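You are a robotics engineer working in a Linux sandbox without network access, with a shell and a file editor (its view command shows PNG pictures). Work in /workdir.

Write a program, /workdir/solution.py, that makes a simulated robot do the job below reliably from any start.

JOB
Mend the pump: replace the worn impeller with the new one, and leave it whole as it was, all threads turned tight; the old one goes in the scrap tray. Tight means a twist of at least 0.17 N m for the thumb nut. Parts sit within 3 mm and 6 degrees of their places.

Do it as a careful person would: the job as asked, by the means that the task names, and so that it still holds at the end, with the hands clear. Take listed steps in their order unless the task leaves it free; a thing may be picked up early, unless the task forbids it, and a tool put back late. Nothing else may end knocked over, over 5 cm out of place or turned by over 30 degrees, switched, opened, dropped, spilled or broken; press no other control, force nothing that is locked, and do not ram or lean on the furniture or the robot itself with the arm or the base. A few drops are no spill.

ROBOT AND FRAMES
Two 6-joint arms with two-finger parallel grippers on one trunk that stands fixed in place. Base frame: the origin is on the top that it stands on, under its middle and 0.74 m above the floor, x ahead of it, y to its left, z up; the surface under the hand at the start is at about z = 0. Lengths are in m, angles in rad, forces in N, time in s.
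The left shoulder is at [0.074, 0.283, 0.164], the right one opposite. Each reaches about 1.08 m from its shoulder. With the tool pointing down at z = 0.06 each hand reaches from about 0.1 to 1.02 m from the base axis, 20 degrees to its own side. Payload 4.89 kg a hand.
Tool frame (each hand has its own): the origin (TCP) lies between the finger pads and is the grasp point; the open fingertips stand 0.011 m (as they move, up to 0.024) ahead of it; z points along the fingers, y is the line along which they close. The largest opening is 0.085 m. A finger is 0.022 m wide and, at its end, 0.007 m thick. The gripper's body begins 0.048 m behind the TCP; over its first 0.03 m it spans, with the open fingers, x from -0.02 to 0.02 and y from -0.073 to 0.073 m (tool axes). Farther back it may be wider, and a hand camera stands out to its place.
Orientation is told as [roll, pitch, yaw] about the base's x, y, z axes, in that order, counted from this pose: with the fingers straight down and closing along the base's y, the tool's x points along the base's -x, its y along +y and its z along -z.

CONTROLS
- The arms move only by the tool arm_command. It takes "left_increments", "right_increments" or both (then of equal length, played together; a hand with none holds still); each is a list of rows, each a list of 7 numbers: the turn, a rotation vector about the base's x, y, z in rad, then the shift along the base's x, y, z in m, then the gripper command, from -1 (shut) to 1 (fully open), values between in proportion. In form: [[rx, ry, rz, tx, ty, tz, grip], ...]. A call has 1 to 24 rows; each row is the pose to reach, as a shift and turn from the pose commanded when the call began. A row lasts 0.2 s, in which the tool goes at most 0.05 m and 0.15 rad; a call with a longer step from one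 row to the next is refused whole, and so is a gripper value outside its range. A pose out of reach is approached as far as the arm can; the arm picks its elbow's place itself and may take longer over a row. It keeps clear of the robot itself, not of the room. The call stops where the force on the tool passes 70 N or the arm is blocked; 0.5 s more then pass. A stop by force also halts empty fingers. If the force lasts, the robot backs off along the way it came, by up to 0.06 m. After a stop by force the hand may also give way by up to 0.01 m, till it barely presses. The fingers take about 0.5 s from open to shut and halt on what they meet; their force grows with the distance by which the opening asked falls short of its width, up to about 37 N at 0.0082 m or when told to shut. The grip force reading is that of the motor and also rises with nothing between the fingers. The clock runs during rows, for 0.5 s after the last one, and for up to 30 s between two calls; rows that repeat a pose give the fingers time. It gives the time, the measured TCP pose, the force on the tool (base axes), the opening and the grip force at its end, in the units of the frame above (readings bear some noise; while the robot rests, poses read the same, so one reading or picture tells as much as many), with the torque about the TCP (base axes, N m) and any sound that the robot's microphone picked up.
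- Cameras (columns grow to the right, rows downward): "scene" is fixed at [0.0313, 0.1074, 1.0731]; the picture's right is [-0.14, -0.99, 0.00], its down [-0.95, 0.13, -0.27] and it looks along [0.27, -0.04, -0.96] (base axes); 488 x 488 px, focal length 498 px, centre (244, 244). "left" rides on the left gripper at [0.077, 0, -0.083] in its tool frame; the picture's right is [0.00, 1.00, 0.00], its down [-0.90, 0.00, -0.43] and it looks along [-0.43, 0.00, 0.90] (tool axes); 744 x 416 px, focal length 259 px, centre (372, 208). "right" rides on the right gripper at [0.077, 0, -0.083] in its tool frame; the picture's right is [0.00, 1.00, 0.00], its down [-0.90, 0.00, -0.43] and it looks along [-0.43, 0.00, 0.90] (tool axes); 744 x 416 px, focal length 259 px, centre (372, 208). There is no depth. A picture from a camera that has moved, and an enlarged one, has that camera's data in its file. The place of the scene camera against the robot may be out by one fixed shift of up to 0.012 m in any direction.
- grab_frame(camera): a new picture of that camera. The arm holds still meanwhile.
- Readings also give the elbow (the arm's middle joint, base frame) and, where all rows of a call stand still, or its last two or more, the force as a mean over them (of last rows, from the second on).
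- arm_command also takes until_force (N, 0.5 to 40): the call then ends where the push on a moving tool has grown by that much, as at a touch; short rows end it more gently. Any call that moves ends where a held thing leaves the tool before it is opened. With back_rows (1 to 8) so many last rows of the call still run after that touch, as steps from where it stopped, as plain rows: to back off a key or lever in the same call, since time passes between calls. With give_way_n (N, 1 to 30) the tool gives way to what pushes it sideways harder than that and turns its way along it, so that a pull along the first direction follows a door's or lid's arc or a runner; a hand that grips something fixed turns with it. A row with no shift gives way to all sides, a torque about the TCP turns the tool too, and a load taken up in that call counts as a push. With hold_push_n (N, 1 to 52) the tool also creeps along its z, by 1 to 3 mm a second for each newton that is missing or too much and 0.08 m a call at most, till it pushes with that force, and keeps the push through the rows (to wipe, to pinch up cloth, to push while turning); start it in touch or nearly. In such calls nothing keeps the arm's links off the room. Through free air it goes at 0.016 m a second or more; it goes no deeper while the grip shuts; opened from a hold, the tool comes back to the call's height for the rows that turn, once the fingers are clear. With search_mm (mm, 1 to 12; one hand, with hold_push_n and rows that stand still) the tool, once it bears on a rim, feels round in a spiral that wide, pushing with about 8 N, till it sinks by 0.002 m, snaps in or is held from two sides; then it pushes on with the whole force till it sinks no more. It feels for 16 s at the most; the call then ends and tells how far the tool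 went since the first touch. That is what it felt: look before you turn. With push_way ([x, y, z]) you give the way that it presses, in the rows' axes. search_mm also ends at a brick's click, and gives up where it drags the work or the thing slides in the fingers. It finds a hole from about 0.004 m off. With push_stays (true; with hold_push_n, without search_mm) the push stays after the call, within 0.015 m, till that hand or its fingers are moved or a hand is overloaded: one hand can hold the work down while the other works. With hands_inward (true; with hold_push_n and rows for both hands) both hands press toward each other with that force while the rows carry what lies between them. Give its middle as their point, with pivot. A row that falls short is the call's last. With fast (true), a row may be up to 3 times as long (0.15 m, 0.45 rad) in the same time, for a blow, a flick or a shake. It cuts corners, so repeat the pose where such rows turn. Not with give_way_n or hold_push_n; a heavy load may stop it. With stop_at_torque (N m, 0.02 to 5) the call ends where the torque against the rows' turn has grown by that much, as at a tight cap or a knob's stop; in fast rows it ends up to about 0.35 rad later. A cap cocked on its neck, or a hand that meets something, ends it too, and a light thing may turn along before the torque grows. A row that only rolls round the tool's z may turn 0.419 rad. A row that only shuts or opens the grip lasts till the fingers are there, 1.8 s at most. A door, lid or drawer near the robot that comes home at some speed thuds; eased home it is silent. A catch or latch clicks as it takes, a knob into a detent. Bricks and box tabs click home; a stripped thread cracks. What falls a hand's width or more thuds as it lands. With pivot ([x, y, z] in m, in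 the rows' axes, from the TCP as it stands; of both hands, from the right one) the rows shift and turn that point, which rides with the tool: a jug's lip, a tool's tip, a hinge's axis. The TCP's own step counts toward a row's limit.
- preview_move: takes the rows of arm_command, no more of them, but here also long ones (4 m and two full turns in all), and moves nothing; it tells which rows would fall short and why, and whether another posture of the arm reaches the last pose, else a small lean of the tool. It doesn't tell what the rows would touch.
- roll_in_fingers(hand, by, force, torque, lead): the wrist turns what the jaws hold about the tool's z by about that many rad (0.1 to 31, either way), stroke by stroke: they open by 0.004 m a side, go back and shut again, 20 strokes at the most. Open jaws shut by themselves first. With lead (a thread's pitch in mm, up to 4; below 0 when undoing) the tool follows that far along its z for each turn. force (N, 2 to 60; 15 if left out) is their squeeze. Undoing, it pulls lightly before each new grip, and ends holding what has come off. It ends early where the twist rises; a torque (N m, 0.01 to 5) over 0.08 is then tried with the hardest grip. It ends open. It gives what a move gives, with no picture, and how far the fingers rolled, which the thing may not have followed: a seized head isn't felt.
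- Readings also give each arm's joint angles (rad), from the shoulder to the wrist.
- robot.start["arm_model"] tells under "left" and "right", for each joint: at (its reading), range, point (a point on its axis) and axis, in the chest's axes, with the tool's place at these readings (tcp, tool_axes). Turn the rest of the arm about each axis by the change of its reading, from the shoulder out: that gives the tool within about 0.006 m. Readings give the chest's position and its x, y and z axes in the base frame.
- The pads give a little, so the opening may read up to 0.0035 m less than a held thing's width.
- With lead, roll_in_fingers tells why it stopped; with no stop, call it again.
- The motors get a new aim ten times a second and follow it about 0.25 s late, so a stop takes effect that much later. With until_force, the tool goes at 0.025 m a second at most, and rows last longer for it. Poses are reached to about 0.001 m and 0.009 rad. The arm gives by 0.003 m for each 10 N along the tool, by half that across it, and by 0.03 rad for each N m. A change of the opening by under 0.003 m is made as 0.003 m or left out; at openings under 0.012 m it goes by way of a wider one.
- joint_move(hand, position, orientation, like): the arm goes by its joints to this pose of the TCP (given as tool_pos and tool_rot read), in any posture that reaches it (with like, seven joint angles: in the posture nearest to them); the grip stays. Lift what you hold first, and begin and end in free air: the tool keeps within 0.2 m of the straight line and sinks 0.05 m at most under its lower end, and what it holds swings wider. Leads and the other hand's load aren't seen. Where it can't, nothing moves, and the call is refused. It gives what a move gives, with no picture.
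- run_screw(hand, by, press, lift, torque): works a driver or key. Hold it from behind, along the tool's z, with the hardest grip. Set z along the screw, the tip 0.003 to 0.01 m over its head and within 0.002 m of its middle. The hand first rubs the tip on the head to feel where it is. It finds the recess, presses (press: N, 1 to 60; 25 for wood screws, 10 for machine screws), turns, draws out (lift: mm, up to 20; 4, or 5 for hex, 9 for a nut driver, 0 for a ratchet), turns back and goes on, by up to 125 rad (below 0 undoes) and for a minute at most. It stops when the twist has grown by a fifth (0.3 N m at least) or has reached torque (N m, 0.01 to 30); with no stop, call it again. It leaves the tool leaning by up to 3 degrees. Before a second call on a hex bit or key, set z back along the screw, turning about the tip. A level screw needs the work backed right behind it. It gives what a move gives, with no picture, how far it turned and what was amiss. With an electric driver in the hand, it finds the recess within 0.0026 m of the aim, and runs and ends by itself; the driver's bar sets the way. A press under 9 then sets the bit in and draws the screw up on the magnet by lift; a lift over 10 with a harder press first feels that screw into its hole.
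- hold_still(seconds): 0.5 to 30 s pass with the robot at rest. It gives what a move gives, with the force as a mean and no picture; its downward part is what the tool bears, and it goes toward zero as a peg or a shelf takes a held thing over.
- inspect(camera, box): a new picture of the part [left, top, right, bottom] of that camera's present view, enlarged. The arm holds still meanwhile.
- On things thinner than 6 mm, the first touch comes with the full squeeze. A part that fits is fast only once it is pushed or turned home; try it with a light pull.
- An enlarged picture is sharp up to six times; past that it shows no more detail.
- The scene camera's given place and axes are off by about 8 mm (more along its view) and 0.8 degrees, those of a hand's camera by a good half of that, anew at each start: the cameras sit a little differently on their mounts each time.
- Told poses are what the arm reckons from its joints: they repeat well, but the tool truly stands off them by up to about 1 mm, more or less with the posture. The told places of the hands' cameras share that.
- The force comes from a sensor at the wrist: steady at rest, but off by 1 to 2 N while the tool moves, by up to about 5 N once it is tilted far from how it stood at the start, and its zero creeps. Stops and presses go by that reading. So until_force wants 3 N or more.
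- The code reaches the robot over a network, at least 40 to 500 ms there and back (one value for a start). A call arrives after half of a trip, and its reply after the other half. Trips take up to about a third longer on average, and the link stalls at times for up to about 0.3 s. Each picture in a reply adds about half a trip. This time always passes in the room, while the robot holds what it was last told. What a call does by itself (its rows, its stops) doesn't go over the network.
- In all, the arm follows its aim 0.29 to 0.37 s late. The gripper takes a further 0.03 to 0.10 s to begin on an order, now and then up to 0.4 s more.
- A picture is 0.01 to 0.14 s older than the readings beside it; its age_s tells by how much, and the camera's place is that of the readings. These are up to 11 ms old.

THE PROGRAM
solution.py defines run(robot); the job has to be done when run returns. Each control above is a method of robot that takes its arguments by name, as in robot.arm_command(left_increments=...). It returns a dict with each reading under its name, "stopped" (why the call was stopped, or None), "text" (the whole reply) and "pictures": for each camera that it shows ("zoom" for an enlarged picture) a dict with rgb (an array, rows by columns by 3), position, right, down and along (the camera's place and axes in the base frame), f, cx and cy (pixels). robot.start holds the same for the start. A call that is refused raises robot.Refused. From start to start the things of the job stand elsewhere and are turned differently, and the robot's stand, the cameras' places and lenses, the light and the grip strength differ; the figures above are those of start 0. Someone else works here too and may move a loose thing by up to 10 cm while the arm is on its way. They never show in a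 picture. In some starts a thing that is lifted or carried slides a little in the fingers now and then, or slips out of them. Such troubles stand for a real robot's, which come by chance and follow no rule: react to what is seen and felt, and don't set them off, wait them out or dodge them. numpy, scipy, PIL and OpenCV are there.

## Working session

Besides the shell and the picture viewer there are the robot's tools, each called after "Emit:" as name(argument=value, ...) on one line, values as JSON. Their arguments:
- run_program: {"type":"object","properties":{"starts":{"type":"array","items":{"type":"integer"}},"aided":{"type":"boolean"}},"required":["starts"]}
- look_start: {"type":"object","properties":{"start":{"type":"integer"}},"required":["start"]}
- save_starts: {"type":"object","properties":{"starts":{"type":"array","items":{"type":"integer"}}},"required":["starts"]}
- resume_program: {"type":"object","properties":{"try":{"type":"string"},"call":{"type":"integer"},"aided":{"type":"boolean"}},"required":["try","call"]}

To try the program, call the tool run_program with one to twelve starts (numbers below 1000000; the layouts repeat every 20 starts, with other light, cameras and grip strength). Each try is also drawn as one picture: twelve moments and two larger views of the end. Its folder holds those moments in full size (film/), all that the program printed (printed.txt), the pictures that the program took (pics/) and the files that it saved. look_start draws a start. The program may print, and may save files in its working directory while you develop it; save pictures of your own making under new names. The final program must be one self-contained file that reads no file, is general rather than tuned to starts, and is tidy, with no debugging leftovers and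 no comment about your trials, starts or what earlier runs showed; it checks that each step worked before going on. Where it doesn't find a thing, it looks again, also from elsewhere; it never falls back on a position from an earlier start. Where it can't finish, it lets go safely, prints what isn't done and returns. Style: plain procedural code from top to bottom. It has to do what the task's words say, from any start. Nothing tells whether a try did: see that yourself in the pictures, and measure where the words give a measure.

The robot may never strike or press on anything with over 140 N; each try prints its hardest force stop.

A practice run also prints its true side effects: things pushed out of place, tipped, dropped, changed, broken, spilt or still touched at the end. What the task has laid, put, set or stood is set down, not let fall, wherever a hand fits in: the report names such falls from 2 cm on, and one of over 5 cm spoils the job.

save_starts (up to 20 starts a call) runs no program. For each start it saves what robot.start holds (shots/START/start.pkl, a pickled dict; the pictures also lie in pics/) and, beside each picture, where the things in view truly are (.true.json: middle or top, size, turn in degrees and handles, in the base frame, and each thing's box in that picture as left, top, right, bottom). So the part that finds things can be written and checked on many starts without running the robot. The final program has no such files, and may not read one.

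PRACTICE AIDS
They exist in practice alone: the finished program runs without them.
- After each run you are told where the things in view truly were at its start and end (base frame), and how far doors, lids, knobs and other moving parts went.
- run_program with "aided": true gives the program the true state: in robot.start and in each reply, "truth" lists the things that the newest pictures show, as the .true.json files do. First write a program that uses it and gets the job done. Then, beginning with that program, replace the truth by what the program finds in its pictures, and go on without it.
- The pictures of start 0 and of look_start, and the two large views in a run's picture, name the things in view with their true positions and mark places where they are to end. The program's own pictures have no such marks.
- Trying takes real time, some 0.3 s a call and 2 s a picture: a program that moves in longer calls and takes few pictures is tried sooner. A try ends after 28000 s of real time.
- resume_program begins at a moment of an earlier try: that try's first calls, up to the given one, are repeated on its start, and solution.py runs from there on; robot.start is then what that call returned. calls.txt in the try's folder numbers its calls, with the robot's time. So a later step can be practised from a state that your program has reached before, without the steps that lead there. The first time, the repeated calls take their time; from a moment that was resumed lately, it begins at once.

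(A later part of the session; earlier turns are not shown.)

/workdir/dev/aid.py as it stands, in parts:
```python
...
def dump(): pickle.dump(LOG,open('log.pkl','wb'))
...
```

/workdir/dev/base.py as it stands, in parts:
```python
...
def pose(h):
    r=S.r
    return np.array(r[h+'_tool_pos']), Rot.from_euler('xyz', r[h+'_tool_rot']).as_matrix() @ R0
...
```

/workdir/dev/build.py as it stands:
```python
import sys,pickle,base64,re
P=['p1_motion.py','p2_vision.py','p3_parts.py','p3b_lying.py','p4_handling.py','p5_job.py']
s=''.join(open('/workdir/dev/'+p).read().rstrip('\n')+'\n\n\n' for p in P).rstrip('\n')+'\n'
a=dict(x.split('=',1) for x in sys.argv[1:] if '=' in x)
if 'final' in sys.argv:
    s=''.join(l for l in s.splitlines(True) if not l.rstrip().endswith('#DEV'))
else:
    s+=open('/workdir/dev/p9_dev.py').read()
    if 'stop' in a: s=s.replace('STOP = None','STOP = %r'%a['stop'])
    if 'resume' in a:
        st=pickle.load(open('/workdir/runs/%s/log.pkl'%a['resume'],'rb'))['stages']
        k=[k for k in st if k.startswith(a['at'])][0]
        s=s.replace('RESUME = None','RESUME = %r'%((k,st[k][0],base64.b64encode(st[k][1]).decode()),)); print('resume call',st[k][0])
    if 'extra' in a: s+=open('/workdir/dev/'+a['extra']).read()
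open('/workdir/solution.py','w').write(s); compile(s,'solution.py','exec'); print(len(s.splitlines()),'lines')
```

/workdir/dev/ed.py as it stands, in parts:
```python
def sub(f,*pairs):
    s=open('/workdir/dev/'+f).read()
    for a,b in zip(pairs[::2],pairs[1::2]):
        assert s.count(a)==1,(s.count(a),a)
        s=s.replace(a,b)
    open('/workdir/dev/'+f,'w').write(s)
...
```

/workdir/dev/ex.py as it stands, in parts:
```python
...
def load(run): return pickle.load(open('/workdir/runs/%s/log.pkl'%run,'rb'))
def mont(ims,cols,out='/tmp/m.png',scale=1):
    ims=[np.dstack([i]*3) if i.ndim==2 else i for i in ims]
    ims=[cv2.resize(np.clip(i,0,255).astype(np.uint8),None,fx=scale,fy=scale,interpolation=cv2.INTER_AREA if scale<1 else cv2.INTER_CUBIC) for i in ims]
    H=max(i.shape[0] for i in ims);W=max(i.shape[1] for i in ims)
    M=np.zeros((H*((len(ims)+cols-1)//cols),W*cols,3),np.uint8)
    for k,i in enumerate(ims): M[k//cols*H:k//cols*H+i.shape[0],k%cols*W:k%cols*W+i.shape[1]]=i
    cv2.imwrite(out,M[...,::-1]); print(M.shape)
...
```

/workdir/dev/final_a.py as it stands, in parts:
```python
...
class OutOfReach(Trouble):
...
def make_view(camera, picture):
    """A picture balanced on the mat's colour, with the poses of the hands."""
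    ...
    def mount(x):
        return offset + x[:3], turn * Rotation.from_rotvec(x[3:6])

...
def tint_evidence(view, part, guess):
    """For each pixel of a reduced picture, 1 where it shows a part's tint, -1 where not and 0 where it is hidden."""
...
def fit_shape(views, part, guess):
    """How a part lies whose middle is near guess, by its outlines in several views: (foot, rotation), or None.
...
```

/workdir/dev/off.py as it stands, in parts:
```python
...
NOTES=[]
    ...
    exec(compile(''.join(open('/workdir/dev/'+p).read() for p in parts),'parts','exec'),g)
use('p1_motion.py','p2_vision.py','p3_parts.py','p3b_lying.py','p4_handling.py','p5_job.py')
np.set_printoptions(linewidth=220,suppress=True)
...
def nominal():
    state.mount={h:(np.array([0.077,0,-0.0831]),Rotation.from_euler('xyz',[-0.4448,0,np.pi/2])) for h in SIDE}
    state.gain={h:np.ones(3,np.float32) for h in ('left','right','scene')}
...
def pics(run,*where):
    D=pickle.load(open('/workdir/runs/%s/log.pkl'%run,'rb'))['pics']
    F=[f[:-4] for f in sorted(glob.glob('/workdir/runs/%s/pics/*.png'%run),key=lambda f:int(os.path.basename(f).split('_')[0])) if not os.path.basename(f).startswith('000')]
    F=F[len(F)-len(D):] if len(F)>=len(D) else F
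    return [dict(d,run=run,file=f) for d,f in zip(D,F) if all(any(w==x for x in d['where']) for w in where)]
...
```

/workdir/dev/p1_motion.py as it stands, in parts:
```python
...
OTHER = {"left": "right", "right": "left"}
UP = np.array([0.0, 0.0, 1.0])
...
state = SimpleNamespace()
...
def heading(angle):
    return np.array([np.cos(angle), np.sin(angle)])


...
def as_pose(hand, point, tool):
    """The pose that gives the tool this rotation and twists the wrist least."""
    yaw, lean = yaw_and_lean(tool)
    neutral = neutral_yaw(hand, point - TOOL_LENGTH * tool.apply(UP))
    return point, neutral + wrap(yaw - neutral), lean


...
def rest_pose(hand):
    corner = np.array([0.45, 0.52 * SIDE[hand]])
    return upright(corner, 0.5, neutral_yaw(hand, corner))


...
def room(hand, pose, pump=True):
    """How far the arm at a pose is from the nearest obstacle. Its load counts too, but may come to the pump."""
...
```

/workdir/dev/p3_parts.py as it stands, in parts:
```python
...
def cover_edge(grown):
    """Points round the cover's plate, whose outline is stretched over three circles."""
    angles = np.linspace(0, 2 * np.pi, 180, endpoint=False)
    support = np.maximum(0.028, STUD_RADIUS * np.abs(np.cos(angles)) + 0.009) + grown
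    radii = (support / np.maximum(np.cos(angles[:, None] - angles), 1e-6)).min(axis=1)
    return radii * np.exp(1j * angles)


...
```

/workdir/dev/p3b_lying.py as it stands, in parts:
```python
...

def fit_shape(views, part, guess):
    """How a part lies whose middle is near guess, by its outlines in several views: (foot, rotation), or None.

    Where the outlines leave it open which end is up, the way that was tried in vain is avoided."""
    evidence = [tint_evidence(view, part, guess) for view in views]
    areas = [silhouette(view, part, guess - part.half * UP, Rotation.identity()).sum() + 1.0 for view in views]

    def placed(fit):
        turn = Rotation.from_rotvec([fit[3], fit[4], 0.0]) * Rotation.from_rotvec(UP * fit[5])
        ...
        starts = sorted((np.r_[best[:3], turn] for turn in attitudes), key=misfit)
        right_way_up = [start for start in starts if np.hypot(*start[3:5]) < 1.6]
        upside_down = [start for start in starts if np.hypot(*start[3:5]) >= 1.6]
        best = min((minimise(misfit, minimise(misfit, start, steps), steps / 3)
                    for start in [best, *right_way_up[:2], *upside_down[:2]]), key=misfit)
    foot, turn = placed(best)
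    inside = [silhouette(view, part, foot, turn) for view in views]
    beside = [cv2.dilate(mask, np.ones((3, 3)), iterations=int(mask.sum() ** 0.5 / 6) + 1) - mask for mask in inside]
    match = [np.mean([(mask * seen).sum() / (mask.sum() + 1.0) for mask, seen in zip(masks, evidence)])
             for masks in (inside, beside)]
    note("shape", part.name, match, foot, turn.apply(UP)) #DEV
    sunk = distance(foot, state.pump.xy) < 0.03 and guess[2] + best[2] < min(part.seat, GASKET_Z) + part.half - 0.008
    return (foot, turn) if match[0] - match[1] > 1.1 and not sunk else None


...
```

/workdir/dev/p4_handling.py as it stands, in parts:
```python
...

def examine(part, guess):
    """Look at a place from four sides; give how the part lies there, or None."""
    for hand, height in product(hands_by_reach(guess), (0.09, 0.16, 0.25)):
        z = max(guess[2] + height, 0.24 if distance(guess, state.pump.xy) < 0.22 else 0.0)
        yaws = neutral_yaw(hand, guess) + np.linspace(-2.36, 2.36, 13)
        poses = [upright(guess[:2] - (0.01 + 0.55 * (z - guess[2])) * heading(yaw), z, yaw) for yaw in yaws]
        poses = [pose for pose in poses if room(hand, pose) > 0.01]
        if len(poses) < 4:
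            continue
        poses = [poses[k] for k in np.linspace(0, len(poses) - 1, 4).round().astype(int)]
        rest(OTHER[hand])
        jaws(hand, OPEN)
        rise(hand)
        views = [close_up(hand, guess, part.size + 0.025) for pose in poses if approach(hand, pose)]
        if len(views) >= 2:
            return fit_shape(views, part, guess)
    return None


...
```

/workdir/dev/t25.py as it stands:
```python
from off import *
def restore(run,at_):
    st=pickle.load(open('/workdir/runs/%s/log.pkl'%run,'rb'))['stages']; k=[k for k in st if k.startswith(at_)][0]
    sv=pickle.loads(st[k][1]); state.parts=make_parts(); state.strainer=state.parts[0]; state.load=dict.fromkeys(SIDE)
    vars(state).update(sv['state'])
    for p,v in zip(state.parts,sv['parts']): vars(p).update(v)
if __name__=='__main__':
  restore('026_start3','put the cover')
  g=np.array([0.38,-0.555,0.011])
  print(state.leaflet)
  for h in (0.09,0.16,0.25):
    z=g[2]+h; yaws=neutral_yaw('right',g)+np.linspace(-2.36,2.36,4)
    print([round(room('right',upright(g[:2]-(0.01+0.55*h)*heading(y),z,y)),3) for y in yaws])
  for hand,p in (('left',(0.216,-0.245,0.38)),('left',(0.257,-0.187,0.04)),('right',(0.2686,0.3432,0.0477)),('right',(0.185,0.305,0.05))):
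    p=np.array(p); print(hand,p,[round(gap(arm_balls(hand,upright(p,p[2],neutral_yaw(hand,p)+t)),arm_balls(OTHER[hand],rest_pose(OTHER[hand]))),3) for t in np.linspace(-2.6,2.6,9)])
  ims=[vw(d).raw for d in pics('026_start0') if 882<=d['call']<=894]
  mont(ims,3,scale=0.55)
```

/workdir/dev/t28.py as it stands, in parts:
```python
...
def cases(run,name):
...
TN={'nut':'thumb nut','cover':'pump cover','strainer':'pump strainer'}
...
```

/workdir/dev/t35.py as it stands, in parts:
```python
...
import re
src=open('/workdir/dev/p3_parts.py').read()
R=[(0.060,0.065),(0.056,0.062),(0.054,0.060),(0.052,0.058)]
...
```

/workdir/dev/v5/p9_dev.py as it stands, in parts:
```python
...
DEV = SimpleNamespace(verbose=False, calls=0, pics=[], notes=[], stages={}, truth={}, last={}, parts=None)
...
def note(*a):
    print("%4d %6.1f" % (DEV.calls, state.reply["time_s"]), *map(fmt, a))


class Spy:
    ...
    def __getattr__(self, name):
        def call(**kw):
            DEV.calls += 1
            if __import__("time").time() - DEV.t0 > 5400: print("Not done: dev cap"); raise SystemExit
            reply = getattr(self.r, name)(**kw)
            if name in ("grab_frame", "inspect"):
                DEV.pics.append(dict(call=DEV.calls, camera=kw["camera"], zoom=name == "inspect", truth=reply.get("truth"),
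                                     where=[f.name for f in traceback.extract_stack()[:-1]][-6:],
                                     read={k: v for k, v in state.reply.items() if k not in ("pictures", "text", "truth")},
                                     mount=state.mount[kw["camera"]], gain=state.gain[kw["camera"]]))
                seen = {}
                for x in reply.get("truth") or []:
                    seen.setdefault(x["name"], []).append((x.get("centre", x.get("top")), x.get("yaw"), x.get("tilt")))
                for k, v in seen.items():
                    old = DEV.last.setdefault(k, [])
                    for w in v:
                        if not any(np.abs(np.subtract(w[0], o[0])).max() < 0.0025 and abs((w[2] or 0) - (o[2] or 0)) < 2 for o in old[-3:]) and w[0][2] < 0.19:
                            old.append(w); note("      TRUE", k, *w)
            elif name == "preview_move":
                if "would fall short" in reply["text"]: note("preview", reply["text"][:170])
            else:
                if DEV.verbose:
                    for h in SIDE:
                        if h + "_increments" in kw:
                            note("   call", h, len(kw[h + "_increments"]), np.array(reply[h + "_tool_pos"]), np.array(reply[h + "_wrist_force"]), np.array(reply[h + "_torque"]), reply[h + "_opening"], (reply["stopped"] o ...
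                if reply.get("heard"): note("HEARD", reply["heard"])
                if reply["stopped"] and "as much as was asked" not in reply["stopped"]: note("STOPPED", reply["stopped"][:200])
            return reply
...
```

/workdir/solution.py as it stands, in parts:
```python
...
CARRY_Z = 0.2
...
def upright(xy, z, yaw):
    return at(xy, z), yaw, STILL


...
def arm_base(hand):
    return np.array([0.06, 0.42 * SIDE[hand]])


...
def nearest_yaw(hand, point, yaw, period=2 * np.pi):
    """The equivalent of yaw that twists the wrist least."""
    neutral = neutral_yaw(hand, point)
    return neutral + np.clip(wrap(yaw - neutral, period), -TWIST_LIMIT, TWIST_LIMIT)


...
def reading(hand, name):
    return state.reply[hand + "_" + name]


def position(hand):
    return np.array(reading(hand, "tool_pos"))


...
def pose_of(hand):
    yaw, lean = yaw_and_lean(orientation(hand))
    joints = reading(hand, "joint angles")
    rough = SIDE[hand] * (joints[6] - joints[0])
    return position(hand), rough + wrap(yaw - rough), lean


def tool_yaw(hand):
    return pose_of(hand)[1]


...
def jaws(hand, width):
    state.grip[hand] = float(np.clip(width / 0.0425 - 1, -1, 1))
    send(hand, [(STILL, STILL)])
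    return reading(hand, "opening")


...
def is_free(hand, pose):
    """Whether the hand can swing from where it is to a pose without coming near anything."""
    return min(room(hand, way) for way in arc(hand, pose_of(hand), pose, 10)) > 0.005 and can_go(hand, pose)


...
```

View /tmp/m.png

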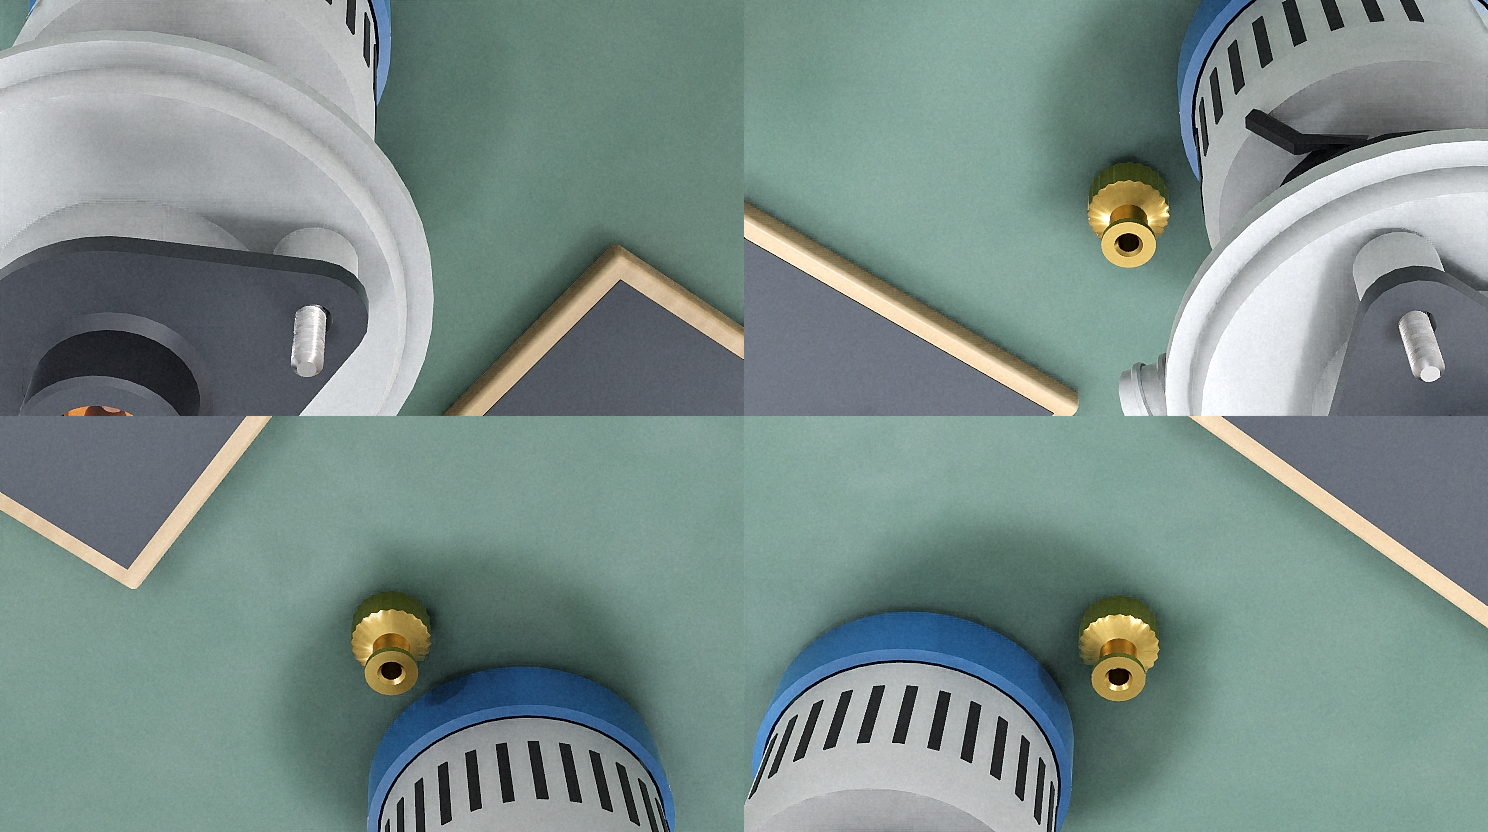

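```bash
cd /workdir/dev; cat > t37.py <<'E'
from t25 import *
def raw_view(f,hand):
    p=json.load(open(f+'.json')); p['rgb']=cv2.imread(f+'.png')[...,::-1].copy()
    cam=Rotation.from_matrix(np.array([p['right'],p['down'],p['along']]).T)
    tool=cam*state.mount[hand][1].inv(); pt=np.array(p['position'])-tool.apply(state.mount[hand][0])
    poses={hand:as_pose(hand,pt,tool),OTHER[hand]:rest_pose(OTHER[hand])}
    globals()['pose_of']=lambda h:poses[h]
    import off; off.pose_of=lambda h:poses[h]
    v=make_view(hand,p); v.raw=p['rgb']; return v
if __name__=='__main__':
    restore('031_start63','tighten the second')
    nominal()
    p=json.load(open('/workdir/runs/033_start103/pics/000_right.json')); print(p)
    state.pump.xy=np.array([0.579,-0.108])
    R='/workdir/runs/033_start103/pics/'
    raw_view(R+'900_right','right')
    part=state.parts[2]
    for ns,g in (((914,917,920,923),(0.58,-0.185,0.015)),((1251,1255,1258,1261),(0.58,-0.18,0.015))):
        V=[raw_view(R+'%d_zoom'%n,'right') for n in ns]; g=np.array(g)
        r=fit_shape(V,part,g); print(r is not None,NOTES[-1])
    ev=[tint_evidence(v,part,g) for v in V]; n=NOTES[-1]
    mont([cv2.resize(127+127*e,(744,416),interpolation=0) for e in ev],2,scale=0.7)
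E
python3 t37.py
```

```text
{'position': [0.3935, -0.3075, 0.5083], 'right': [0.0017, 1.0, -0.001], 'down': [0.9024, -0.0011, 0.4309], 'along': [0.4309, -0.0017, -0.9024], 'f': 259.4, 'cx': 372.0, 'cy': 208.0, 'age_s': 0.097}
False ('shape', 'nut', [np.float64(0.528454769162064), np.float64(-0.3654316440118204)], array([ 0.58006907, -0.18383204,  0.02587481]), array([ 0.00000012, -0.00000162, -1.        ]))
False ('shape', 'nut', [np.float64(0.5146533036855234), np.float64(-0.35652605670228976)], array([ 0.57961441, -0.18369738,  0.02599636]), array([-0.00001762,  0.00001756, -1.        ]))
(582, 1042, 3)
```

View /tmp/m.png

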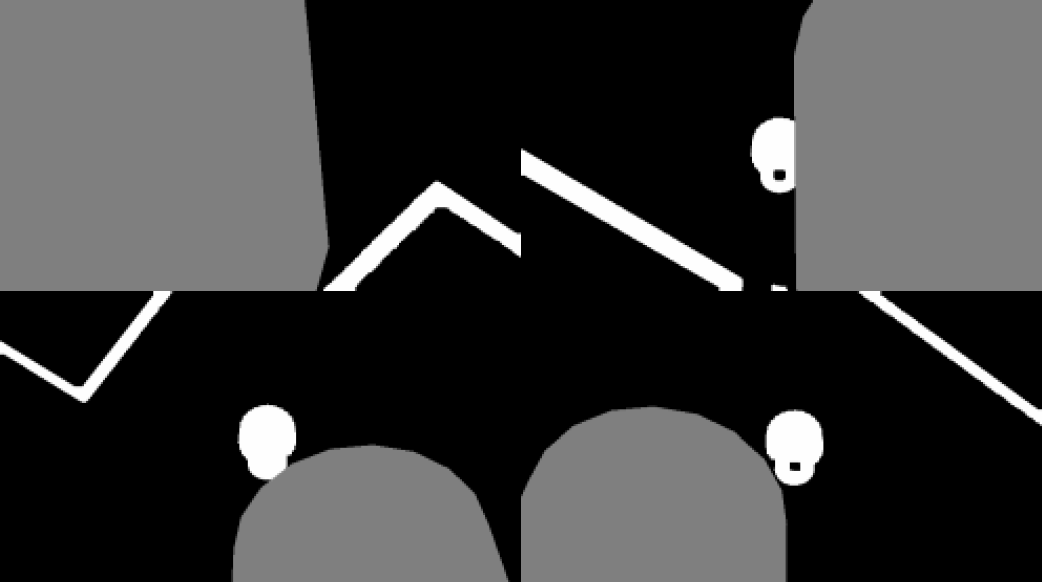

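```bash
cd /workdir/dev; python3 - <<'E'
from ed import *
sub('p3b_lying.py',
'''def fit_shape(views, part, guess):''','''def support(masks, evidence):
    """The mean evidence within masks, as far as they are in sight; less than two whole views count for less."""
    total = sum((mask * seen).sum() / (mask.sum() + 1.0) for mask, seen in zip(masks, evidence))
    in_sight = sum((mask * (seen != 0)).sum() / (mask.sum() + 1.0) for mask, seen in zip(masks, evidence))
    return total / max(in_sight, 2.0)


def fit_shape(views, part, guess):''',
'''    match = [np.mean([(mask * seen).sum() / (mask.sum() + 1.0) for mask, seen in zip(masks, evidence)])
             for masks in (inside, beside)]
    note("shape", part.name, match, foot, turn.apply(UP)) #DEV
''','''    old = [np.mean([(mask * seen).sum() / (mask.sum() + 1.0) for mask, seen in zip(masks, evidence)]) for masks in (inside, beside)] #DEV
    note("shape", part.name, (support(inside, evidence), support(beside, evidence)), foot, turn.apply(UP), old[0] - old[1]) #DEV
''',
"return (foot, turn) if match[0] - match[1] > 1.1 and not sunk else None",
"return (foot, turn) if support(inside, evidence) - support(beside, evidence) > 1.1 and not sunk else None")
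sub('p3_parts.py',"    support = np.maximum(0.028,","    extent = np.maximum(0.028,","radii = (support / np.maximum","radii = (extent / np.maximum")
sub('p4_handling.py',
'''def examine(part, guess):''','''def behind_pump(point, yaw):
    """Whether the pump hides a point on the table from a hand camera that looks along yaw."""
    ahead, aside = [(point[:2] - state.pump.xy) @ heading(yaw + turn) for turn in (0, np.pi / 2)]
    return point[2] < 0.1 and 0 < ahead < 0.18 and abs(aside) < 0.06


def examine(part, guess):''',
"poses = [pose for pose in poses if room(hand, pose) > 0.01]","poses = [pose for pose in poses if room(hand, pose) > 0.01 and not behind_pump(guess, pose[1])]")
E
cat > t38.py <<'E'
from t28 import *
from multiprocessing import Pool
def ev(run):
    out=[]
    try: D=pics(run,'examine')
    except Exception as e: return out
    for name in ('nut','cover','strainer','worn impeller','new impeller'):
        for st,c0,c1,g in cases(run,name)[:10]:
            restore(run,st); part=[p for p in state.parts if p.name==name][0]
            part.tint={'cover':'dark'}.get(name,part.tint)
            ds=[d for d in D if c0<d['call']<=c1]
            if len(ds)<2: continue
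            T=[x for d in ds for x in tr(d,TN.get(name,name)) if np.linalg.norm(x['centre']-g)<0.06]
            views=[vw(d) for d in ds]; NOTES.clear(); r=fit_shape(views,part,g); n=NOTES[-1]
            mid=n[3]+part.half*n[4]
            out.append((name,run,c0,bool(T),round(float(n[2][0]-n[2][1]),2),round(float(n[5]),2),r is not None,round(float(min(np.linalg.norm(mid-x['centre']) for x in T)),4) if T else None,np.round(g,3)))
    return out
runs=[os.path.basename(r) for r in sorted(glob.glob('/workdir/runs/027_start*')+glob.glob('/workdir/runs/03[12]_start*'))]
with Pool(os.cpu_count()) as p: R=sum(p.map(ev,runs,1),[])
pickle.dump(R,open('/tmp/r38.pkl','wb'))
print(len(R))
for r in sorted(R,key=lambda r:(r[3],r[4])):
    if (not r[3] and r[4]>0.7) or (r[3] and (r[5]<1.3 or r[7]>0.005)): print(*r)
E
nproc; python3 t37.py; time python3 t38.py
```

```text
2
{'position': [0.3935, -0.3075, 0.5083], 'right': [0.0017, 1.0, -0.001], 'down': [0.9024, -0.0011, 0.4309], 'along': [0.4309, -0.0017, -0.9024], 'f': 259.4, 'cx': 372.0, 'cy': 208.0, 'age_s': 0.097}
True ('shape', 'nut', (np.float64(0.7642304402158732), np.float64(-0.6438587157115938)), array([ 0.58006907, -0.18383204,  0.02587481]), array([ 0.00000012, -0.00000162, -1.        ]), np.float64(0.8938864131738844))
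True ('shape', 'nut', (np.float64(0.7460013131226133), np.float64(-0.6299086340371847)), array([ 0.57961441, -0.18369738,  0.02599636]), array([-0.00001762,  0.00001756, -1.        ]), np.float64(0.8711793603878132))
(582, 1042, 3)
Still running in the background as job /tmp/bash_jobs.1000/080b737f37d4 (pid 10544).
```

```bash
cat /tmp/bash_jobs.1000/080b737f37d4/stdout /tmp/bash_jobs.1000/080b737f37d4/stderr | cut -c1-200
```

```text
2
{'position': [0.3935, -0.3075, 0.5083], 'right': [0.0017, 1.0, -0.001], 'down': [0.9024, -0.0011, 0.4309], 'along': [0.4309, -0.0017, -0.9024], 'f': 259.4, 'cx': 372.0, 'cy': 208.0, 'age_s': 0.097}
True ('shape', 'nut', (np.float64(0.7642304402158732), np.float64(-0.6438587157115938)), array([ 0.58006907, -0.18383204,  0.02587481]), array([ 0.00000012, -0.00000162, -1.        ]), np.float64(0.89
True ('shape', 'nut', (np.float64(0.7460013131226133), np.float64(-0.6299086340371847)), array([ 0.57961441, -0.18369738,  0.02599636]), array([-0.00001762,  0.00001756, -1.        ]), np.float64(0.87
(582, 1042, 3)
156
cover 027_start46 659 False 0.8 0.79 False None [-0.07   0.335  0.011]
cover 027_start51 858 False 0.87 0.87 False None [-0.135 -0.015  0.011]
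cover 027_start46 756 False 0.99 0.99 False None [0.325 0.065 0.159]
cover 027_start46 694 False 1.07 0.87 False None [-0.065 -0.315  0.011]
cover 032_start99 881 False 1.71 1.71 True None [0.455 0.125 0.011]
cover 032_start80 598 False 1.8 1.79 True None [0.425 0.08  0.011]
nut 027_start0 424 False 1.85 1.84 True None [ 0.555 -0.105  0.015]
new impeller 027_start53 746 False 1.85 1.79 True None [ 0.405 -0.05   0.014]
nut 032_start94 552 False 1.85 1.85 True None [ 0.36  -0.19   0.015]
new impeller 031_start60 652 True 0.71 0.71 False 0.0081 [0.3   0.265 0.014]
cover 027_start56 966 True 1.72 1.18 True 0.0019 [ 0.27  -0.06   0.011]
strainer 032_start98 181 True 1.74 1.24 True 0.0009 [ 0.11  -0.02   0.038]
nut 027_start3 1176 True 1.78 1.29 True 0.0008 [ 0.55  -0.03   0.015]
strainer 032_start97 110 True 1.85 1.59 True 0.0101 [ 0.06  -0.17   0.038]
strainer 032_start84 139 True 1.89 1.58 True 0.0176 [0.26  0.525 0.038]

real	9m41.660s
user	18m54.742s
sys	0m1.630s
```

```bash
cd /workdir/dev; python3 - <<'E'
from ed import *
sub('p3b_lying.py',"support(beside, evidence) > 1.1 and","support(beside, evidence) > 1.2 and",
'''    old = [np.mean([(mask * seen).sum() / (mask.sum() + 1.0) for mask, seen in zip(masks, evidence)]) for masks in (inside, beside)] #DEV
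''','',", turn.apply(UP), old[0] - old[1]) #DEV",", turn.apply(UP)) #DEV")
E
cat > x7.py <<'E'

plain_move, plain_stage, plain_spots = move, stage, free_spots
DEV.todo, DEV.now = None, None
def stage(steps, count):
    if DEV.todo is None:
        DEV.rng = np.random.default_rng(int(abs(state.robot.start["pictures"]["scene"]["rgb"].astype(float).sum())) % 100000)
        names = ["undo the first nut", "undo the second", "lift off the cover", "put the worn", "fit the new", "put the cover", "tighten the first", "tighten the second"]
        DEV.todo = list(DEV.rng.choice(names, 3, replace=False))
        print("Trouble plan:", [str(x) for x in DEV.todo])
    DEV.now = any(steps[count][0].startswith(n) for n in DEV.todo)
    plain_stage(steps, count)
def free_spots(hand, part):
    spots = plain_spots(hand, part)
    if part.name == "strainer" or DEV.rng.random() < 0.5: return spots
    return spots[np.argsort(np.linalg.norm(spots - arm_base(OTHER[hand]), axis=1))]
def move(hand, pose):
    part = state.load[hand]
    if DEV.now and part and position(hand)[2] > CARRY_Z + part.hold - 0.012 and pose_of(hand)[2] @ pose_of(hand)[2] < 0.01:
        xy = state.pump.xy + (0.052 + part.size * DEV.rng.uniform(0.5, 1.1)) * heading(DEV.rng.uniform(0, 6.3))
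        way = upright(xy, CARRY_Z + part.hold, nearest_yaw(hand, xy, tool_yaw(hand)))
        if is_free(hand, way):
            DEV.now = False
            plain_move(hand, way)
            note("DROP", part.name, position(hand), state.pump.xy)
            state.robot.arm_command(**{hand + "_increments": [[0, 0, 0, 0, 0, 0, float(min(1, (reading(hand, "opening") + 0.012) / 0.0425 - 1))]]})
            jaws(hand, 0.0)
    plain_move(hand, pose)
E
python3 build.py extra=x7.py; sed -i 's/DEV.t0 > 5400/DEV.t0 > 7200/' ../solution.py
```

```text
1997 lines
```

Emit:
run_program(starts=[120,122,123,124,127,128,129,131,133,134,135,137], aided=true)

```text
start 120: the program ran to its end; ended at 1553 s after 1057 calls; force stops 0; side effects: none; picture: runs/034_start120/film.png
truly, at the start (base frame, m): roof cooler pump middle [0.213, 0.062, 0.083], turned -113.0 degrees; new impeller middle [0.296, 0.264, 0.021], turned -8.0 degrees; pump cover middle [0.207, 0.064, 0.159], turned -113.0 degrees; thumb nut middle [0.221, 0.098, 0.167], turned -113.0 degrees; thumb nut middle [0.194, 0.031, 0.167], turned -113.0 degrees; pump strainer middle [0.207, 0.064, 0.167], turned -113.0 degrees; scrap top [0.257, -0.187, 0.004], turned -104.0 degrees; pump leaflet middle [0.577, 0.187, 0.133], turned -91.0 degrees
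truly, at the end (base frame, m): roof cooler pump middle [0.215, 0.061, 0.083], turned -112.0 degrees; new impeller middle [0.296, 0.264, 0.021], turned -8.0 degrees; pump cover middle [0.209, 0.064, 0.159], turned -112.0 degrees; thumb nut middle [0.223, 0.097, 0.167], turned -112.0 degrees; thumb nut middle [0.203, 0.133, 0.013], turned -73.0 degrees; pump strainer middle [0.441, -0.1, 0.036], turned -112.0 degrees; worn impeller middle [0.209, 0.064, 0.149], turned -112.0 degrees; scrap top [0.257, -0.187, 0.004], turned -104.0 degrees
Trouble plan: ['undo the first nut', 'put the cover', 'put the worn']
Trouble: the nut slipped out of the fingers.
Trouble: the nut could not be taken.
Trouble: the nut could not be taken.
Trouble: the nut could not be taken.
Trouble: the nut could not be taken.
Not done: undo the first nut; undo the second nut; lift off the cover; put the worn impeller in the scrap tray; fit the new impeller; put the cover back; tighten the second nut; tighten the first nut; snap the strainer on; clear the hand

start 122: the program ran to its end; ended at 2436 s after 1661 calls; force stops 0; side effects: none; picture: runs/034_start122/film.png
truly, at the start (base frame, m): roof cooler pump middle [0.148, 0.085, 0.083], turned -124.0 degrees; new impeller middle [0.268, 0.343, 0.021], turned 88.0 degrees; pump cover middle [0.142, 0.089, 0.159], turned -124.0 degrees; thumb nut middle [0.163, 0.119, 0.167], turned -124.0 degrees; thumb nut middle [0.122, 0.059, 0.167], turned -124.0 degrees; pump strainer middle [0.142, 0.089, 0.167], turned -124.0 degrees; scrap top [0.348, -0.221, 0.004], turned -89.0 degrees; pump leaflet middle [0.559, 0.145, 0.133], turned -85.0 degrees; scrap tray middle [0.348, -0.221, 0.011], turned -89.0 degrees
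truly, at the end (base frame, m): roof cooler pump middle [0.149, 0.086, 0.083], turned -119.0 degrees; new impeller middle [0.144, 0.089, 0.149], turned 123.0 degrees; pump cover middle [0.144, 0.089, 0.159], turned -119.0 degrees; thumb nut middle [0.161, 0.121, 0.167], turned -131.0 degrees; thumb nut middle [0.126, 0.058, 0.167], turned -49.0 degrees; pump strainer middle [0.144, 0.089, 0.167], turned -119.0 degrees; worn impeller middle [0.348, -0.216, 0.016], turned 59.0 degrees; scrap top [0.348, -0.221, 0.004], turned -89.0 degrees
Trouble plan: ['tighten the second', 'undo the second', 'put the worn']
Trouble: the nut slipped out of the fingers.
Trouble: the worn impeller slipped out of the fingers.
Trouble: the nut slipped out of the fingers.
The pump is mended.
END 1661 2435.8 3230

start 123: the program ran to its end; ended at 1668 s after 972 calls; force stops 0; side effects: none; picture: runs/034_start123/film.png
truly, at the start (base frame, m): roof cooler pump middle [0.578, -0.114, 0.083], turned 170.0 degrees; new impeller middle [0.567, -0.377, 0.021], turned -67.0 degrees; pump cover middle [0.579, -0.107, 0.159], turned 170.0 degrees; thumb nut middle [0.614, -0.113, 0.167], turned 170.0 degrees; thumb nut middle [0.543, -0.101, 0.167], turned 170.0 degrees; pump strainer middle [0.579, -0.107, 0.167], turned 170.0 degrees; scrap top [0.513, 0.175, 0.004], turned 110.0 degrees; pump leaflet middle [0.305, -0.125, 0.133], turned 93.0 degrees; spares board middle [0.572, -0.404, 0.01], turned 109.0 degrees; scrap tray middle [0.513, 0.175, 0.011], turned 110.0 degrees; teapot crown middle [0.75, 0.19, 0.018], turned 96.0 degrees
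truly, at the end (base frame, m): roof cooler pump middle [0.578, -0.114, 0.083], turned 170.0 degrees; new impeller middle [0.579, -0.108, 0.149], turned -167.0 degrees; pump cover middle [0.579, -0.108, 0.159], turned 170.0 degrees; thumb nut middle [0.588, -0.028, 0.013], turned -172.0 degrees; thumb nut middle [0.42, -0.541, 0.013], turned -14.0 degrees; pump strainer middle [0.7, 0.102, 0.036], turned -10.0 degrees; worn impeller middle [0.509, 0.18, 0.016], turned -177.0 degrees; scrap top [0.513, 0.175, 0.004], turned 110.0 degrees
Trouble plan: ['tighten the second', 'undo the first nut', 'put the worn']
Trouble: the nut slipped out of the fingers.
Trouble: the worn impeller slipped out of the fingers.
Trouble: the nut slipped out of the fingers.
Trouble: there is no room for the nut.
Trouble: there is no room for the nut.
Trouble: there is no room for the nut.
Trouble: there is no room for the nut.
Not done: tighten the second nut; tighten the first nut; snap the strainer on; clear the hands.
END 972 1668.3 2139

start 124: the program ran to its end; ended at 2507 s after 1369 calls; force stops 0; side effects: none; picture: runs/034_start124/film.png
truly, at the start (base frame, m): roof cooler pump middle [0.204, 0.083, 0.083], turned -88.0 degrees; new impeller middle [0.276, 0.347, 0.021], turned 109.0 degrees; pump cover middle [0.197, 0.083, 0.159], turned -88.0 degrees; thumb nut middle [0.196, 0.119, 0.167], turned -88.0 degrees; thumb nut middle [0.198, 0.047, 0.167], turned -88.0 degrees; pump strainer middle [0.197, 0.083, 0.167], turned -88.0 degrees; scrap top [0.31, -0.196, 0.004], turned -94.0 degrees; pump leaflet middle [0.564, 0.049, 0.133], turned -89.0 degrees; scrap tray middle [0.31, -0.196, 0.011], turned -94.0 degrees
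truly, at the end (base frame, m): roof cooler pump middle [0.204, 0.082, 0.083], turned -89.0 degrees; new impeller middle [0.276, 0.347, 0.021], turned 109.0 degrees; pump cover middle [0.198, 0.082, 0.159], turned -89.0 degrees; thumb nut middle [0.197, 0.118, 0.167], turned -89.0 degrees; thumb nut middle [0.187, 0.151, 0.013], turned -98.0 degrees; pump strainer middle [0.541, 0.42, 0.036], turned -89.0 degrees; worn impeller middle [0.198, 0.082, 0.149], turned -89.0 degrees; scrap top [0.31, -0.196, 0.004], turned -94.0 degrees
Trouble plan: ['put the cover', 'lift off the cover', 'undo the first nut']
Trouble: the nut slipped out of the fingers.
Trouble: the nut could not be taken.
Trouble: the nut could not be taken.
Trouble: the nut could not be taken.
Trouble: the nut could not be taken.
Not done: undo the first nut; undo the second nut; lift off the cover; put the worn impeller in the scrap tray; fit the new impeller; put the cover back; tighten the second nut; tighten the first nut; snap the strainer on; clear th

start 127: the program ran to its end; ended at 1992 s after 1534 calls; force stops 0; side effects: none; picture: runs/034_start127/film.png
truly, at the start (base frame, m): roof cooler pump middle [0.19, 0.012, 0.083], turned -151.0 degrees; new impeller middle [0.195, 0.192, 0.018], turned -96.0 degrees; pump cover middle [0.187, 0.017, 0.159], turned -151.0 degrees; thumb nut middle [0.219, 0.035, 0.167], turned -151.0 degrees; thumb nut middle [0.156, 0.0, 0.167], turned -151.0 degrees; pump strainer middle [0.187, 0.017, 0.167], turned -151.0 degrees; scrap top [0.291, -0.216, 0.004], turned -77.0 degrees; pump leaflet middle [0.576, 0.099, 0.133], turned -88.0 degrees
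truly, at the end (base frame, m): roof cooler pump middle [0.19, 0.012, 0.083], turned -153.0 degrees; new impeller middle [0.187, 0.017, 0.149], turned -108.0 degrees; pump cover middle [0.187, 0.018, 0.159], turned -153.0 degrees; thumb nut middle [0.219, 0.034, 0.167], turned 165.0 degrees; thumb nut middle [0.155, 0.001, 0.167], turned 0.0 degrees; pump strainer middle [0.187, 0.017, 0.167], turned -153.0 degrees; worn impeller middle [0.294, -0.221, 0.016], turned 120.0 degrees; scrap top [0.291, -0.216, 0.004], turned -77.0 degrees
Trouble plan: ['undo the first nut', 'undo the second', 'tighten the first']
Trouble: the nut slipped out of the fingers.
Trouble: the nut slipped out of the fingers.
Trouble: the nut slipped out of the fingers.
The pump is mended.
END 1534 1992.0 2810

start 128: the program ran to its end; ended at 2288 s after 1647 calls; force stops 0; side effects: none; picture: runs/034_start128/film.png
truly, at the start (base frame, m): roof cooler pump middle [0.689, -0.036, 0.083], turned 25.0 degrees; new impeller middle [0.523, -0.19, 0.02], turned -61.0 degrees; pump cover middle [0.691, -0.042, 0.159], turned 25.0 degrees; thumb nut middle [0.659, -0.057, 0.167], turned 25.0 degrees; thumb nut middle [0.724, -0.027, 0.167], turned 25.0 degrees; pump strainer middle [0.691, -0.042, 0.167], turned 25.0 degrees; scrap top [0.524, 0.207, 0.004], turned 122.0 degrees; spares board middle [0.553, -0.333, 0.01], turned 96.0 degrees; scrap tray middle [0.524, 0.207, 0.011], turned 122.0 degrees
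truly, at the end (base frame, m): roof cooler pump middle [0.689, -0.036, 0.083], turned 18.0 degrees; new impeller middle [0.692, -0.042, 0.149], turned -50.0 degrees; pump cover middle [0.691, -0.042, 0.159], turned 17.0 degrees; thumb nut middle [0.657, -0.053, 0.167], turned -49.0 degrees; thumb nut middle [0.726, -0.031, 0.167], turned -112.0 degrees; pump strainer middle [0.691, -0.042, 0.167], turned 18.0 degrees; worn impeller middle [0.525, 0.203, 0.016], turned -81.0 degrees; scrap top [0.524, 0.207, 0.004], turned 122.0 degrees
Trouble plan: ['tighten the second', 'put the cover', 'lift off the cover']
Trouble: the cover slipped out of the fingers.
Trouble: the cover slipped out of the fingers.
Trouble: the nut slipped out of the fingers.
Trouble: the nut slipped out of the fingers.
Trouble: the nut slipped out of the fingers.
The pump is mended.
END 1647 2287.8 3145

start 129: the program ran to its end; ended at 2235 s after 1504 calls; force stops 0; side effects: none; picture: runs/034_start129/film.png
truly, at the start (base frame, m): roof cooler pump middle [0.654, -0.066, 0.083], turned 140.0 degrees; new impeller middle [0.633, -0.328, 0.021], turned -134.0 degrees; pump cover middle [0.658, -0.061, 0.159], turned 140.0 degrees; thumb nut middle [0.686, -0.085, 0.167], turned 140.0 degrees; thumb nut middle [0.631, -0.038, 0.167], turned 140.0 degrees; pump strainer middle [0.658, -0.061, 0.167], turned 140.0 degrees; scrap top [0.505, 0.17, 0.004], turned 56.0 degrees; scrap tray middle [0.505, 0.17, 0.011], turned 56.0 degrees; teapot crown middle [0.75, 0.19, 0.018], turned 95.0 degrees; spares board middle [0.548, -0.388, 0.01], turned 85.0 degrees; pump leaflet middle [0.284, -0.028, 0.133], turned 90.0 degrees
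truly, at the end (base frame, m): roof cooler pump middle [0.653, -0.068, 0.083], turned 140.0 degrees; new impeller middle [0.633, -0.328, 0.021], turned -134.0 degrees; pump cover middle [0.657, -0.063, 0.159], turned 140.0 degrees; thumb nut middle [0.707, -0.101, 0.011], turned -42.0 degrees; thumb nut middle [0.48, -0.14, 0.013], turned 159.0 degrees; pump strainer middle [0.68, 0.3, 0.036], turned -40.0 degrees; worn impeller middle [0.657, -0.062, 0.149], turned 140.0 degrees; scrap top [0.505, 0.17, 0.004], turned 56.0 degrees
Trouble plan: ['lift off the cover', 'fit the new', 'undo the second']
Trouble: the nut slipped out of the fingers.
Trouble: the nut could not be taken.
Trouble: the nut could not be taken.
Trouble: the nut could not be taken.
Trouble: the nut could not be taken.
Not done: undo the second nut; lift off the cover; put the worn impeller in the scrap tray; fit the new impeller; put the cover back; tighten the second nut; tighten the first nut; snap the strainer on; clear the hands.
END 1504 2234.7

start 131: the program ran to its end; ended at 3225 s after 2333 calls; force stops 0; side effects: none; picture: runs/034_start131/film.png
truly, at the start (base frame, m): roof cooler pump middle [0.18, -0.088, 0.083], turned 83.0 degrees; new impeller middle [-0.104, -0.227, 0.021], turned -150.0 degrees; pump cover middle [0.186, -0.089, 0.159], turned 83.0 degrees; thumb nut middle [0.182, -0.124, 0.167], turned 83.0 degrees; thumb nut middle [0.191, -0.053, 0.167], turned 83.0 degrees; pump strainer middle [0.186, -0.089, 0.167], turned 83.0 degrees; scrap top [0.156, 0.165, 0.004], turned 33.0 degrees; teapot crown middle [0.382, 0.028, 0.018], turned 51.0 degrees
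truly, at the end (base frame, m): roof cooler pump middle [0.179, -0.089, 0.083], turned 86.0 degrees; new impeller middle [-0.104, -0.227, 0.021], turned -150.0 degrees; pump cover middle [0.103, -0.184, 0.009], turned -69.0 degrees; thumb nut middle [0.4, -0.059, 0.013], turned 103.0 degrees; thumb nut middle [0.481, 0.041, 0.013], turned -77.0 degrees; pump strainer middle [0.38, 0.18, 0.036], turned -71.0 degrees; worn impeller middle [0.186, -0.089, 0.149], turned 86.0 degrees; scrap top [0.156, 0.165, 0.004], turned 33.0 degrees
Trouble plan: ['put the cover', 'fit the new', 'lift off the cover']
Trouble: the nut slipped out of the fingers.
Trouble: the nut could not be taken.
Trouble: the nut slipped out of the fingers.
Trouble: the cover slipped out of the fingers.
Trouble: the cover could not be taken.
Trouble: the cover could not be taken.
Trouble: the cover could not be taken.
Trouble: the cover could not be taken.
Not done: lift off the cover; put the worn impeller in the scrap tray; fit the new impeller; put the

start 133: the program ran to its end; ended at 2965 s after 2009 calls; force stops 0; side effects: none; picture: runs/034_start133/film.png
truly, at the start (base frame, m): roof cooler pump middle [0.257, 0.005, 0.083], turned -138.0 degrees; new impeller middle [0.306, 0.23, 0.021], turned 106.0 degrees; pump cover middle [0.253, 0.01, 0.159], turned -138.0 degrees; thumb nut middle [0.28, 0.033, 0.167], turned -138.0 degrees; pump strainer middle [0.253, 0.01, 0.167], turned -138.0 degrees; scrap top [0.392, -0.185, 0.004], turned -76.0 degrees; pump leaflet middle [0.575, 0.151, 0.133], turned -90.0 degrees; spares board middle [0.292, 0.288, 0.01], turned -107.0 degrees; scrap tray middle [0.392, -0.185, 0.011], turned -76.0 degrees
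truly, at the end (base frame, m): roof cooler pump middle [0.257, 0.005, 0.083], turned -138.0 degrees; new impeller middle [0.253, 0.009, 0.149], turned -101.0 degrees; pump cover middle [0.225, -0.072, 0.009], turned -38.0 degrees; thumb nut middle [0.561, -0.22, 0.013], turned -115.0 degrees; thumb nut middle [-0.02, -0.16, 0.013], turned -114.0 degrees; pump strainer middle [0.481, 0.5, 0.036], turned -138.0 degrees; worn impeller middle [0.39, -0.182, 0.016], turned -169.0 degrees; scrap top [0.392, -0.185, 0.004], turned -76.0 degrees
Trouble plan: ['lift off the cover', 'put the cover', 'put the worn']
Trouble: the cover slipped out of the fingers.
Trouble: the cover could not be taken.
Trouble: the worn impeller slipped out of the fingers.
Trouble: the cover slipped out of the fingers.
Trouble: the cover could not be taken.
Trouble: the cover could not be taken.
Trouble: the cover could not be taken.
Trouble: the cover could not be taken.
Not done: put the cover back; tighten the second nut; tighten the first nut; snap the

start 134: the program ran to its end; ended at 1989 s after 1491 calls; force stops 0; side effects: none; picture: runs/034_start134/film.png
truly, at the start (base frame, m): roof cooler pump middle [0.256, 0.078, 0.083], turned -111.0 degrees; new impeller middle [0.293, 0.282, 0.021], turned 3.0 degrees; pump cover middle [0.25, 0.081, 0.159], turned -111.0 degrees; pump strainer middle [0.25, 0.081, 0.167], turned -111.0 degrees; scrap top [0.271, -0.113, 0.004], turned -96.0 degrees; pump leaflet middle [0.57, 0.086, 0.133], turned -94.0 degrees; spares board middle [0.278, 0.394, 0.01], turned -82.0 degrees; scrap tray middle [0.271, -0.113, 0.011], turned -96.0 degrees
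truly, at the end (base frame, m): roof cooler pump middle [0.257, 0.081, 0.083], turned -111.0 degrees; new impeller middle [0.251, 0.083, 0.149], turned 166.0 degrees; pump cover middle [0.252, 0.083, 0.159], turned -111.0 degrees; thumb nut middle [0.264, 0.116, 0.167], turned -25.0 degrees; thumb nut middle [0.239, 0.049, 0.167], turned -11.0 degrees; pump strainer middle [0.251, 0.083, 0.167], turned -111.0 degrees
Trouble plan: ['tighten the second', 'fit the new', 'put the worn']
Trouble: the worn impeller slipped out of the fingers.
Trouble: the new impeller slipped out of the fingers.
Trouble: the nut slipped out of the fingers.
The pump is mended.
END 1491 1989.3 2774

start 135: the program ran to its end; ended at 508 s after 371 calls; force stops 0; side effects: none; picture: runs/034_start135/film.png
truly, at the start (base frame, m): roof cooler pump middle [0.177, 0.059, 0.083], turned -45.0 degrees; new impeller middle [0.21, 0.294, 0.021], turned -46.0 degrees; pump cover middle [0.173, 0.054, 0.159], turned -45.0 degrees; thumb nut middle [0.147, 0.08, 0.167], turned -45.0 degrees; thumb nut middle [0.198, 0.029, 0.167], turned -45.0 degrees; pump strainer middle [0.173, 0.054, 0.167], turned -45.0 degrees; scrap top [0.312, -0.224, 0.004], turned -119.0 degrees; pump leaflet middle [0.565, 0.079, 0.133], turned -90.0 degrees; spares board middle [0.304, 0.394, 0.01], turned -93.0 degrees
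truly, at the end (base frame, m): roof cooler pump middle [0.177, 0.059, 0.083], turned -45.0 degrees; new impeller middle [0.21, 0.294, 0.021], turned -46.0 degrees; pump cover middle [0.173, 0.054, 0.159], turned -45.0 degrees; thumb nut middle [0.147, 0.08, 0.167], turned -45.0 degrees; thumb nut middle [0.198, 0.029, 0.167], turned -45.0 degrees; pump strainer middle [0.173, 0.054, 0.167], turned -45.0 degrees; scrap top [0.312, -0.224, 0.004], turned -119.0 degrees
Trouble plan: ['tighten the second', 'lift off the cover', 'undo the first nut']
Trouble: the pump's spout was not found.
Trouble: the pump's spout was not found.
Trouble: the pump's spout was not found.
Trouble: the pump's spout was not found.
Trouble: the pump's spout was not found.
Not done: take off the strainer; measure the pump; undo the first nut; undo the second nut; lift off the cover; put the worn impeller in the scrap tray; fit the new impeller; put the cover back; tighten the second

start 137: the program ran to its end; ended at 1695 s after 1287 calls; force stops 0; side effects: none; picture: runs/034_start137/film.png
truly, at the start (base frame, m): roof cooler pump middle [0.187, 0.037, 0.083], turned -66.0 degrees; new impeller middle [0.173, 0.269, 0.021], turned -158.0 degrees; pump cover middle [0.182, 0.035, 0.159], turned -66.0 degrees; thumb nut middle [0.167, 0.068, 0.167], turned -66.0 degrees; thumb nut middle [0.196, 0.002, 0.167], turned -66.0 degrees; pump strainer middle [0.182, 0.035, 0.167], turned -66.0 degrees; scrap top [0.264, -0.194, 0.004], turned -109.0 degrees; pump leaflet middle [0.573, 0.023, 0.133], turned -93.0 degrees
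truly, at the end (base frame, m): roof cooler pump middle [0.189, 0.037, 0.083], turned -65.0 degrees; new impeller middle [0.173, 0.269, 0.021], turned -158.0 degrees; pump cover middle [0.223, 0.116, 0.009], turned -65.0 degrees; thumb nut middle [0.08, -0.14, 0.013], turned -42.0 degrees; thumb nut middle [0.4, -0.28, 0.013], turned -47.0 degrees; pump strainer middle [0.38, -0.06, 0.036], turned -66.0 degrees; worn impeller middle [0.184, 0.034, 0.149], turned -66.0 degrees; scrap top [0.264, -0.194, 0.004], turned -109.0 degrees
Trouble plan: ['put the worn', 'lift off the cover', 'fit the new']
Trouble: the cover slipped out of the fingers.
Trouble: the cover could not be taken.
Trouble: the cover could not be taken.
Trouble: the cover could not be taken.
Trouble: the cover could not be taken.
Not done: lift off the cover; put the worn impeller in the scrap tray; fit the new impeller; put the cover back; tighten the second nut; tighten the first nut; snap the strainer on; clear the hands.
END 1287 1694.6 2220
```

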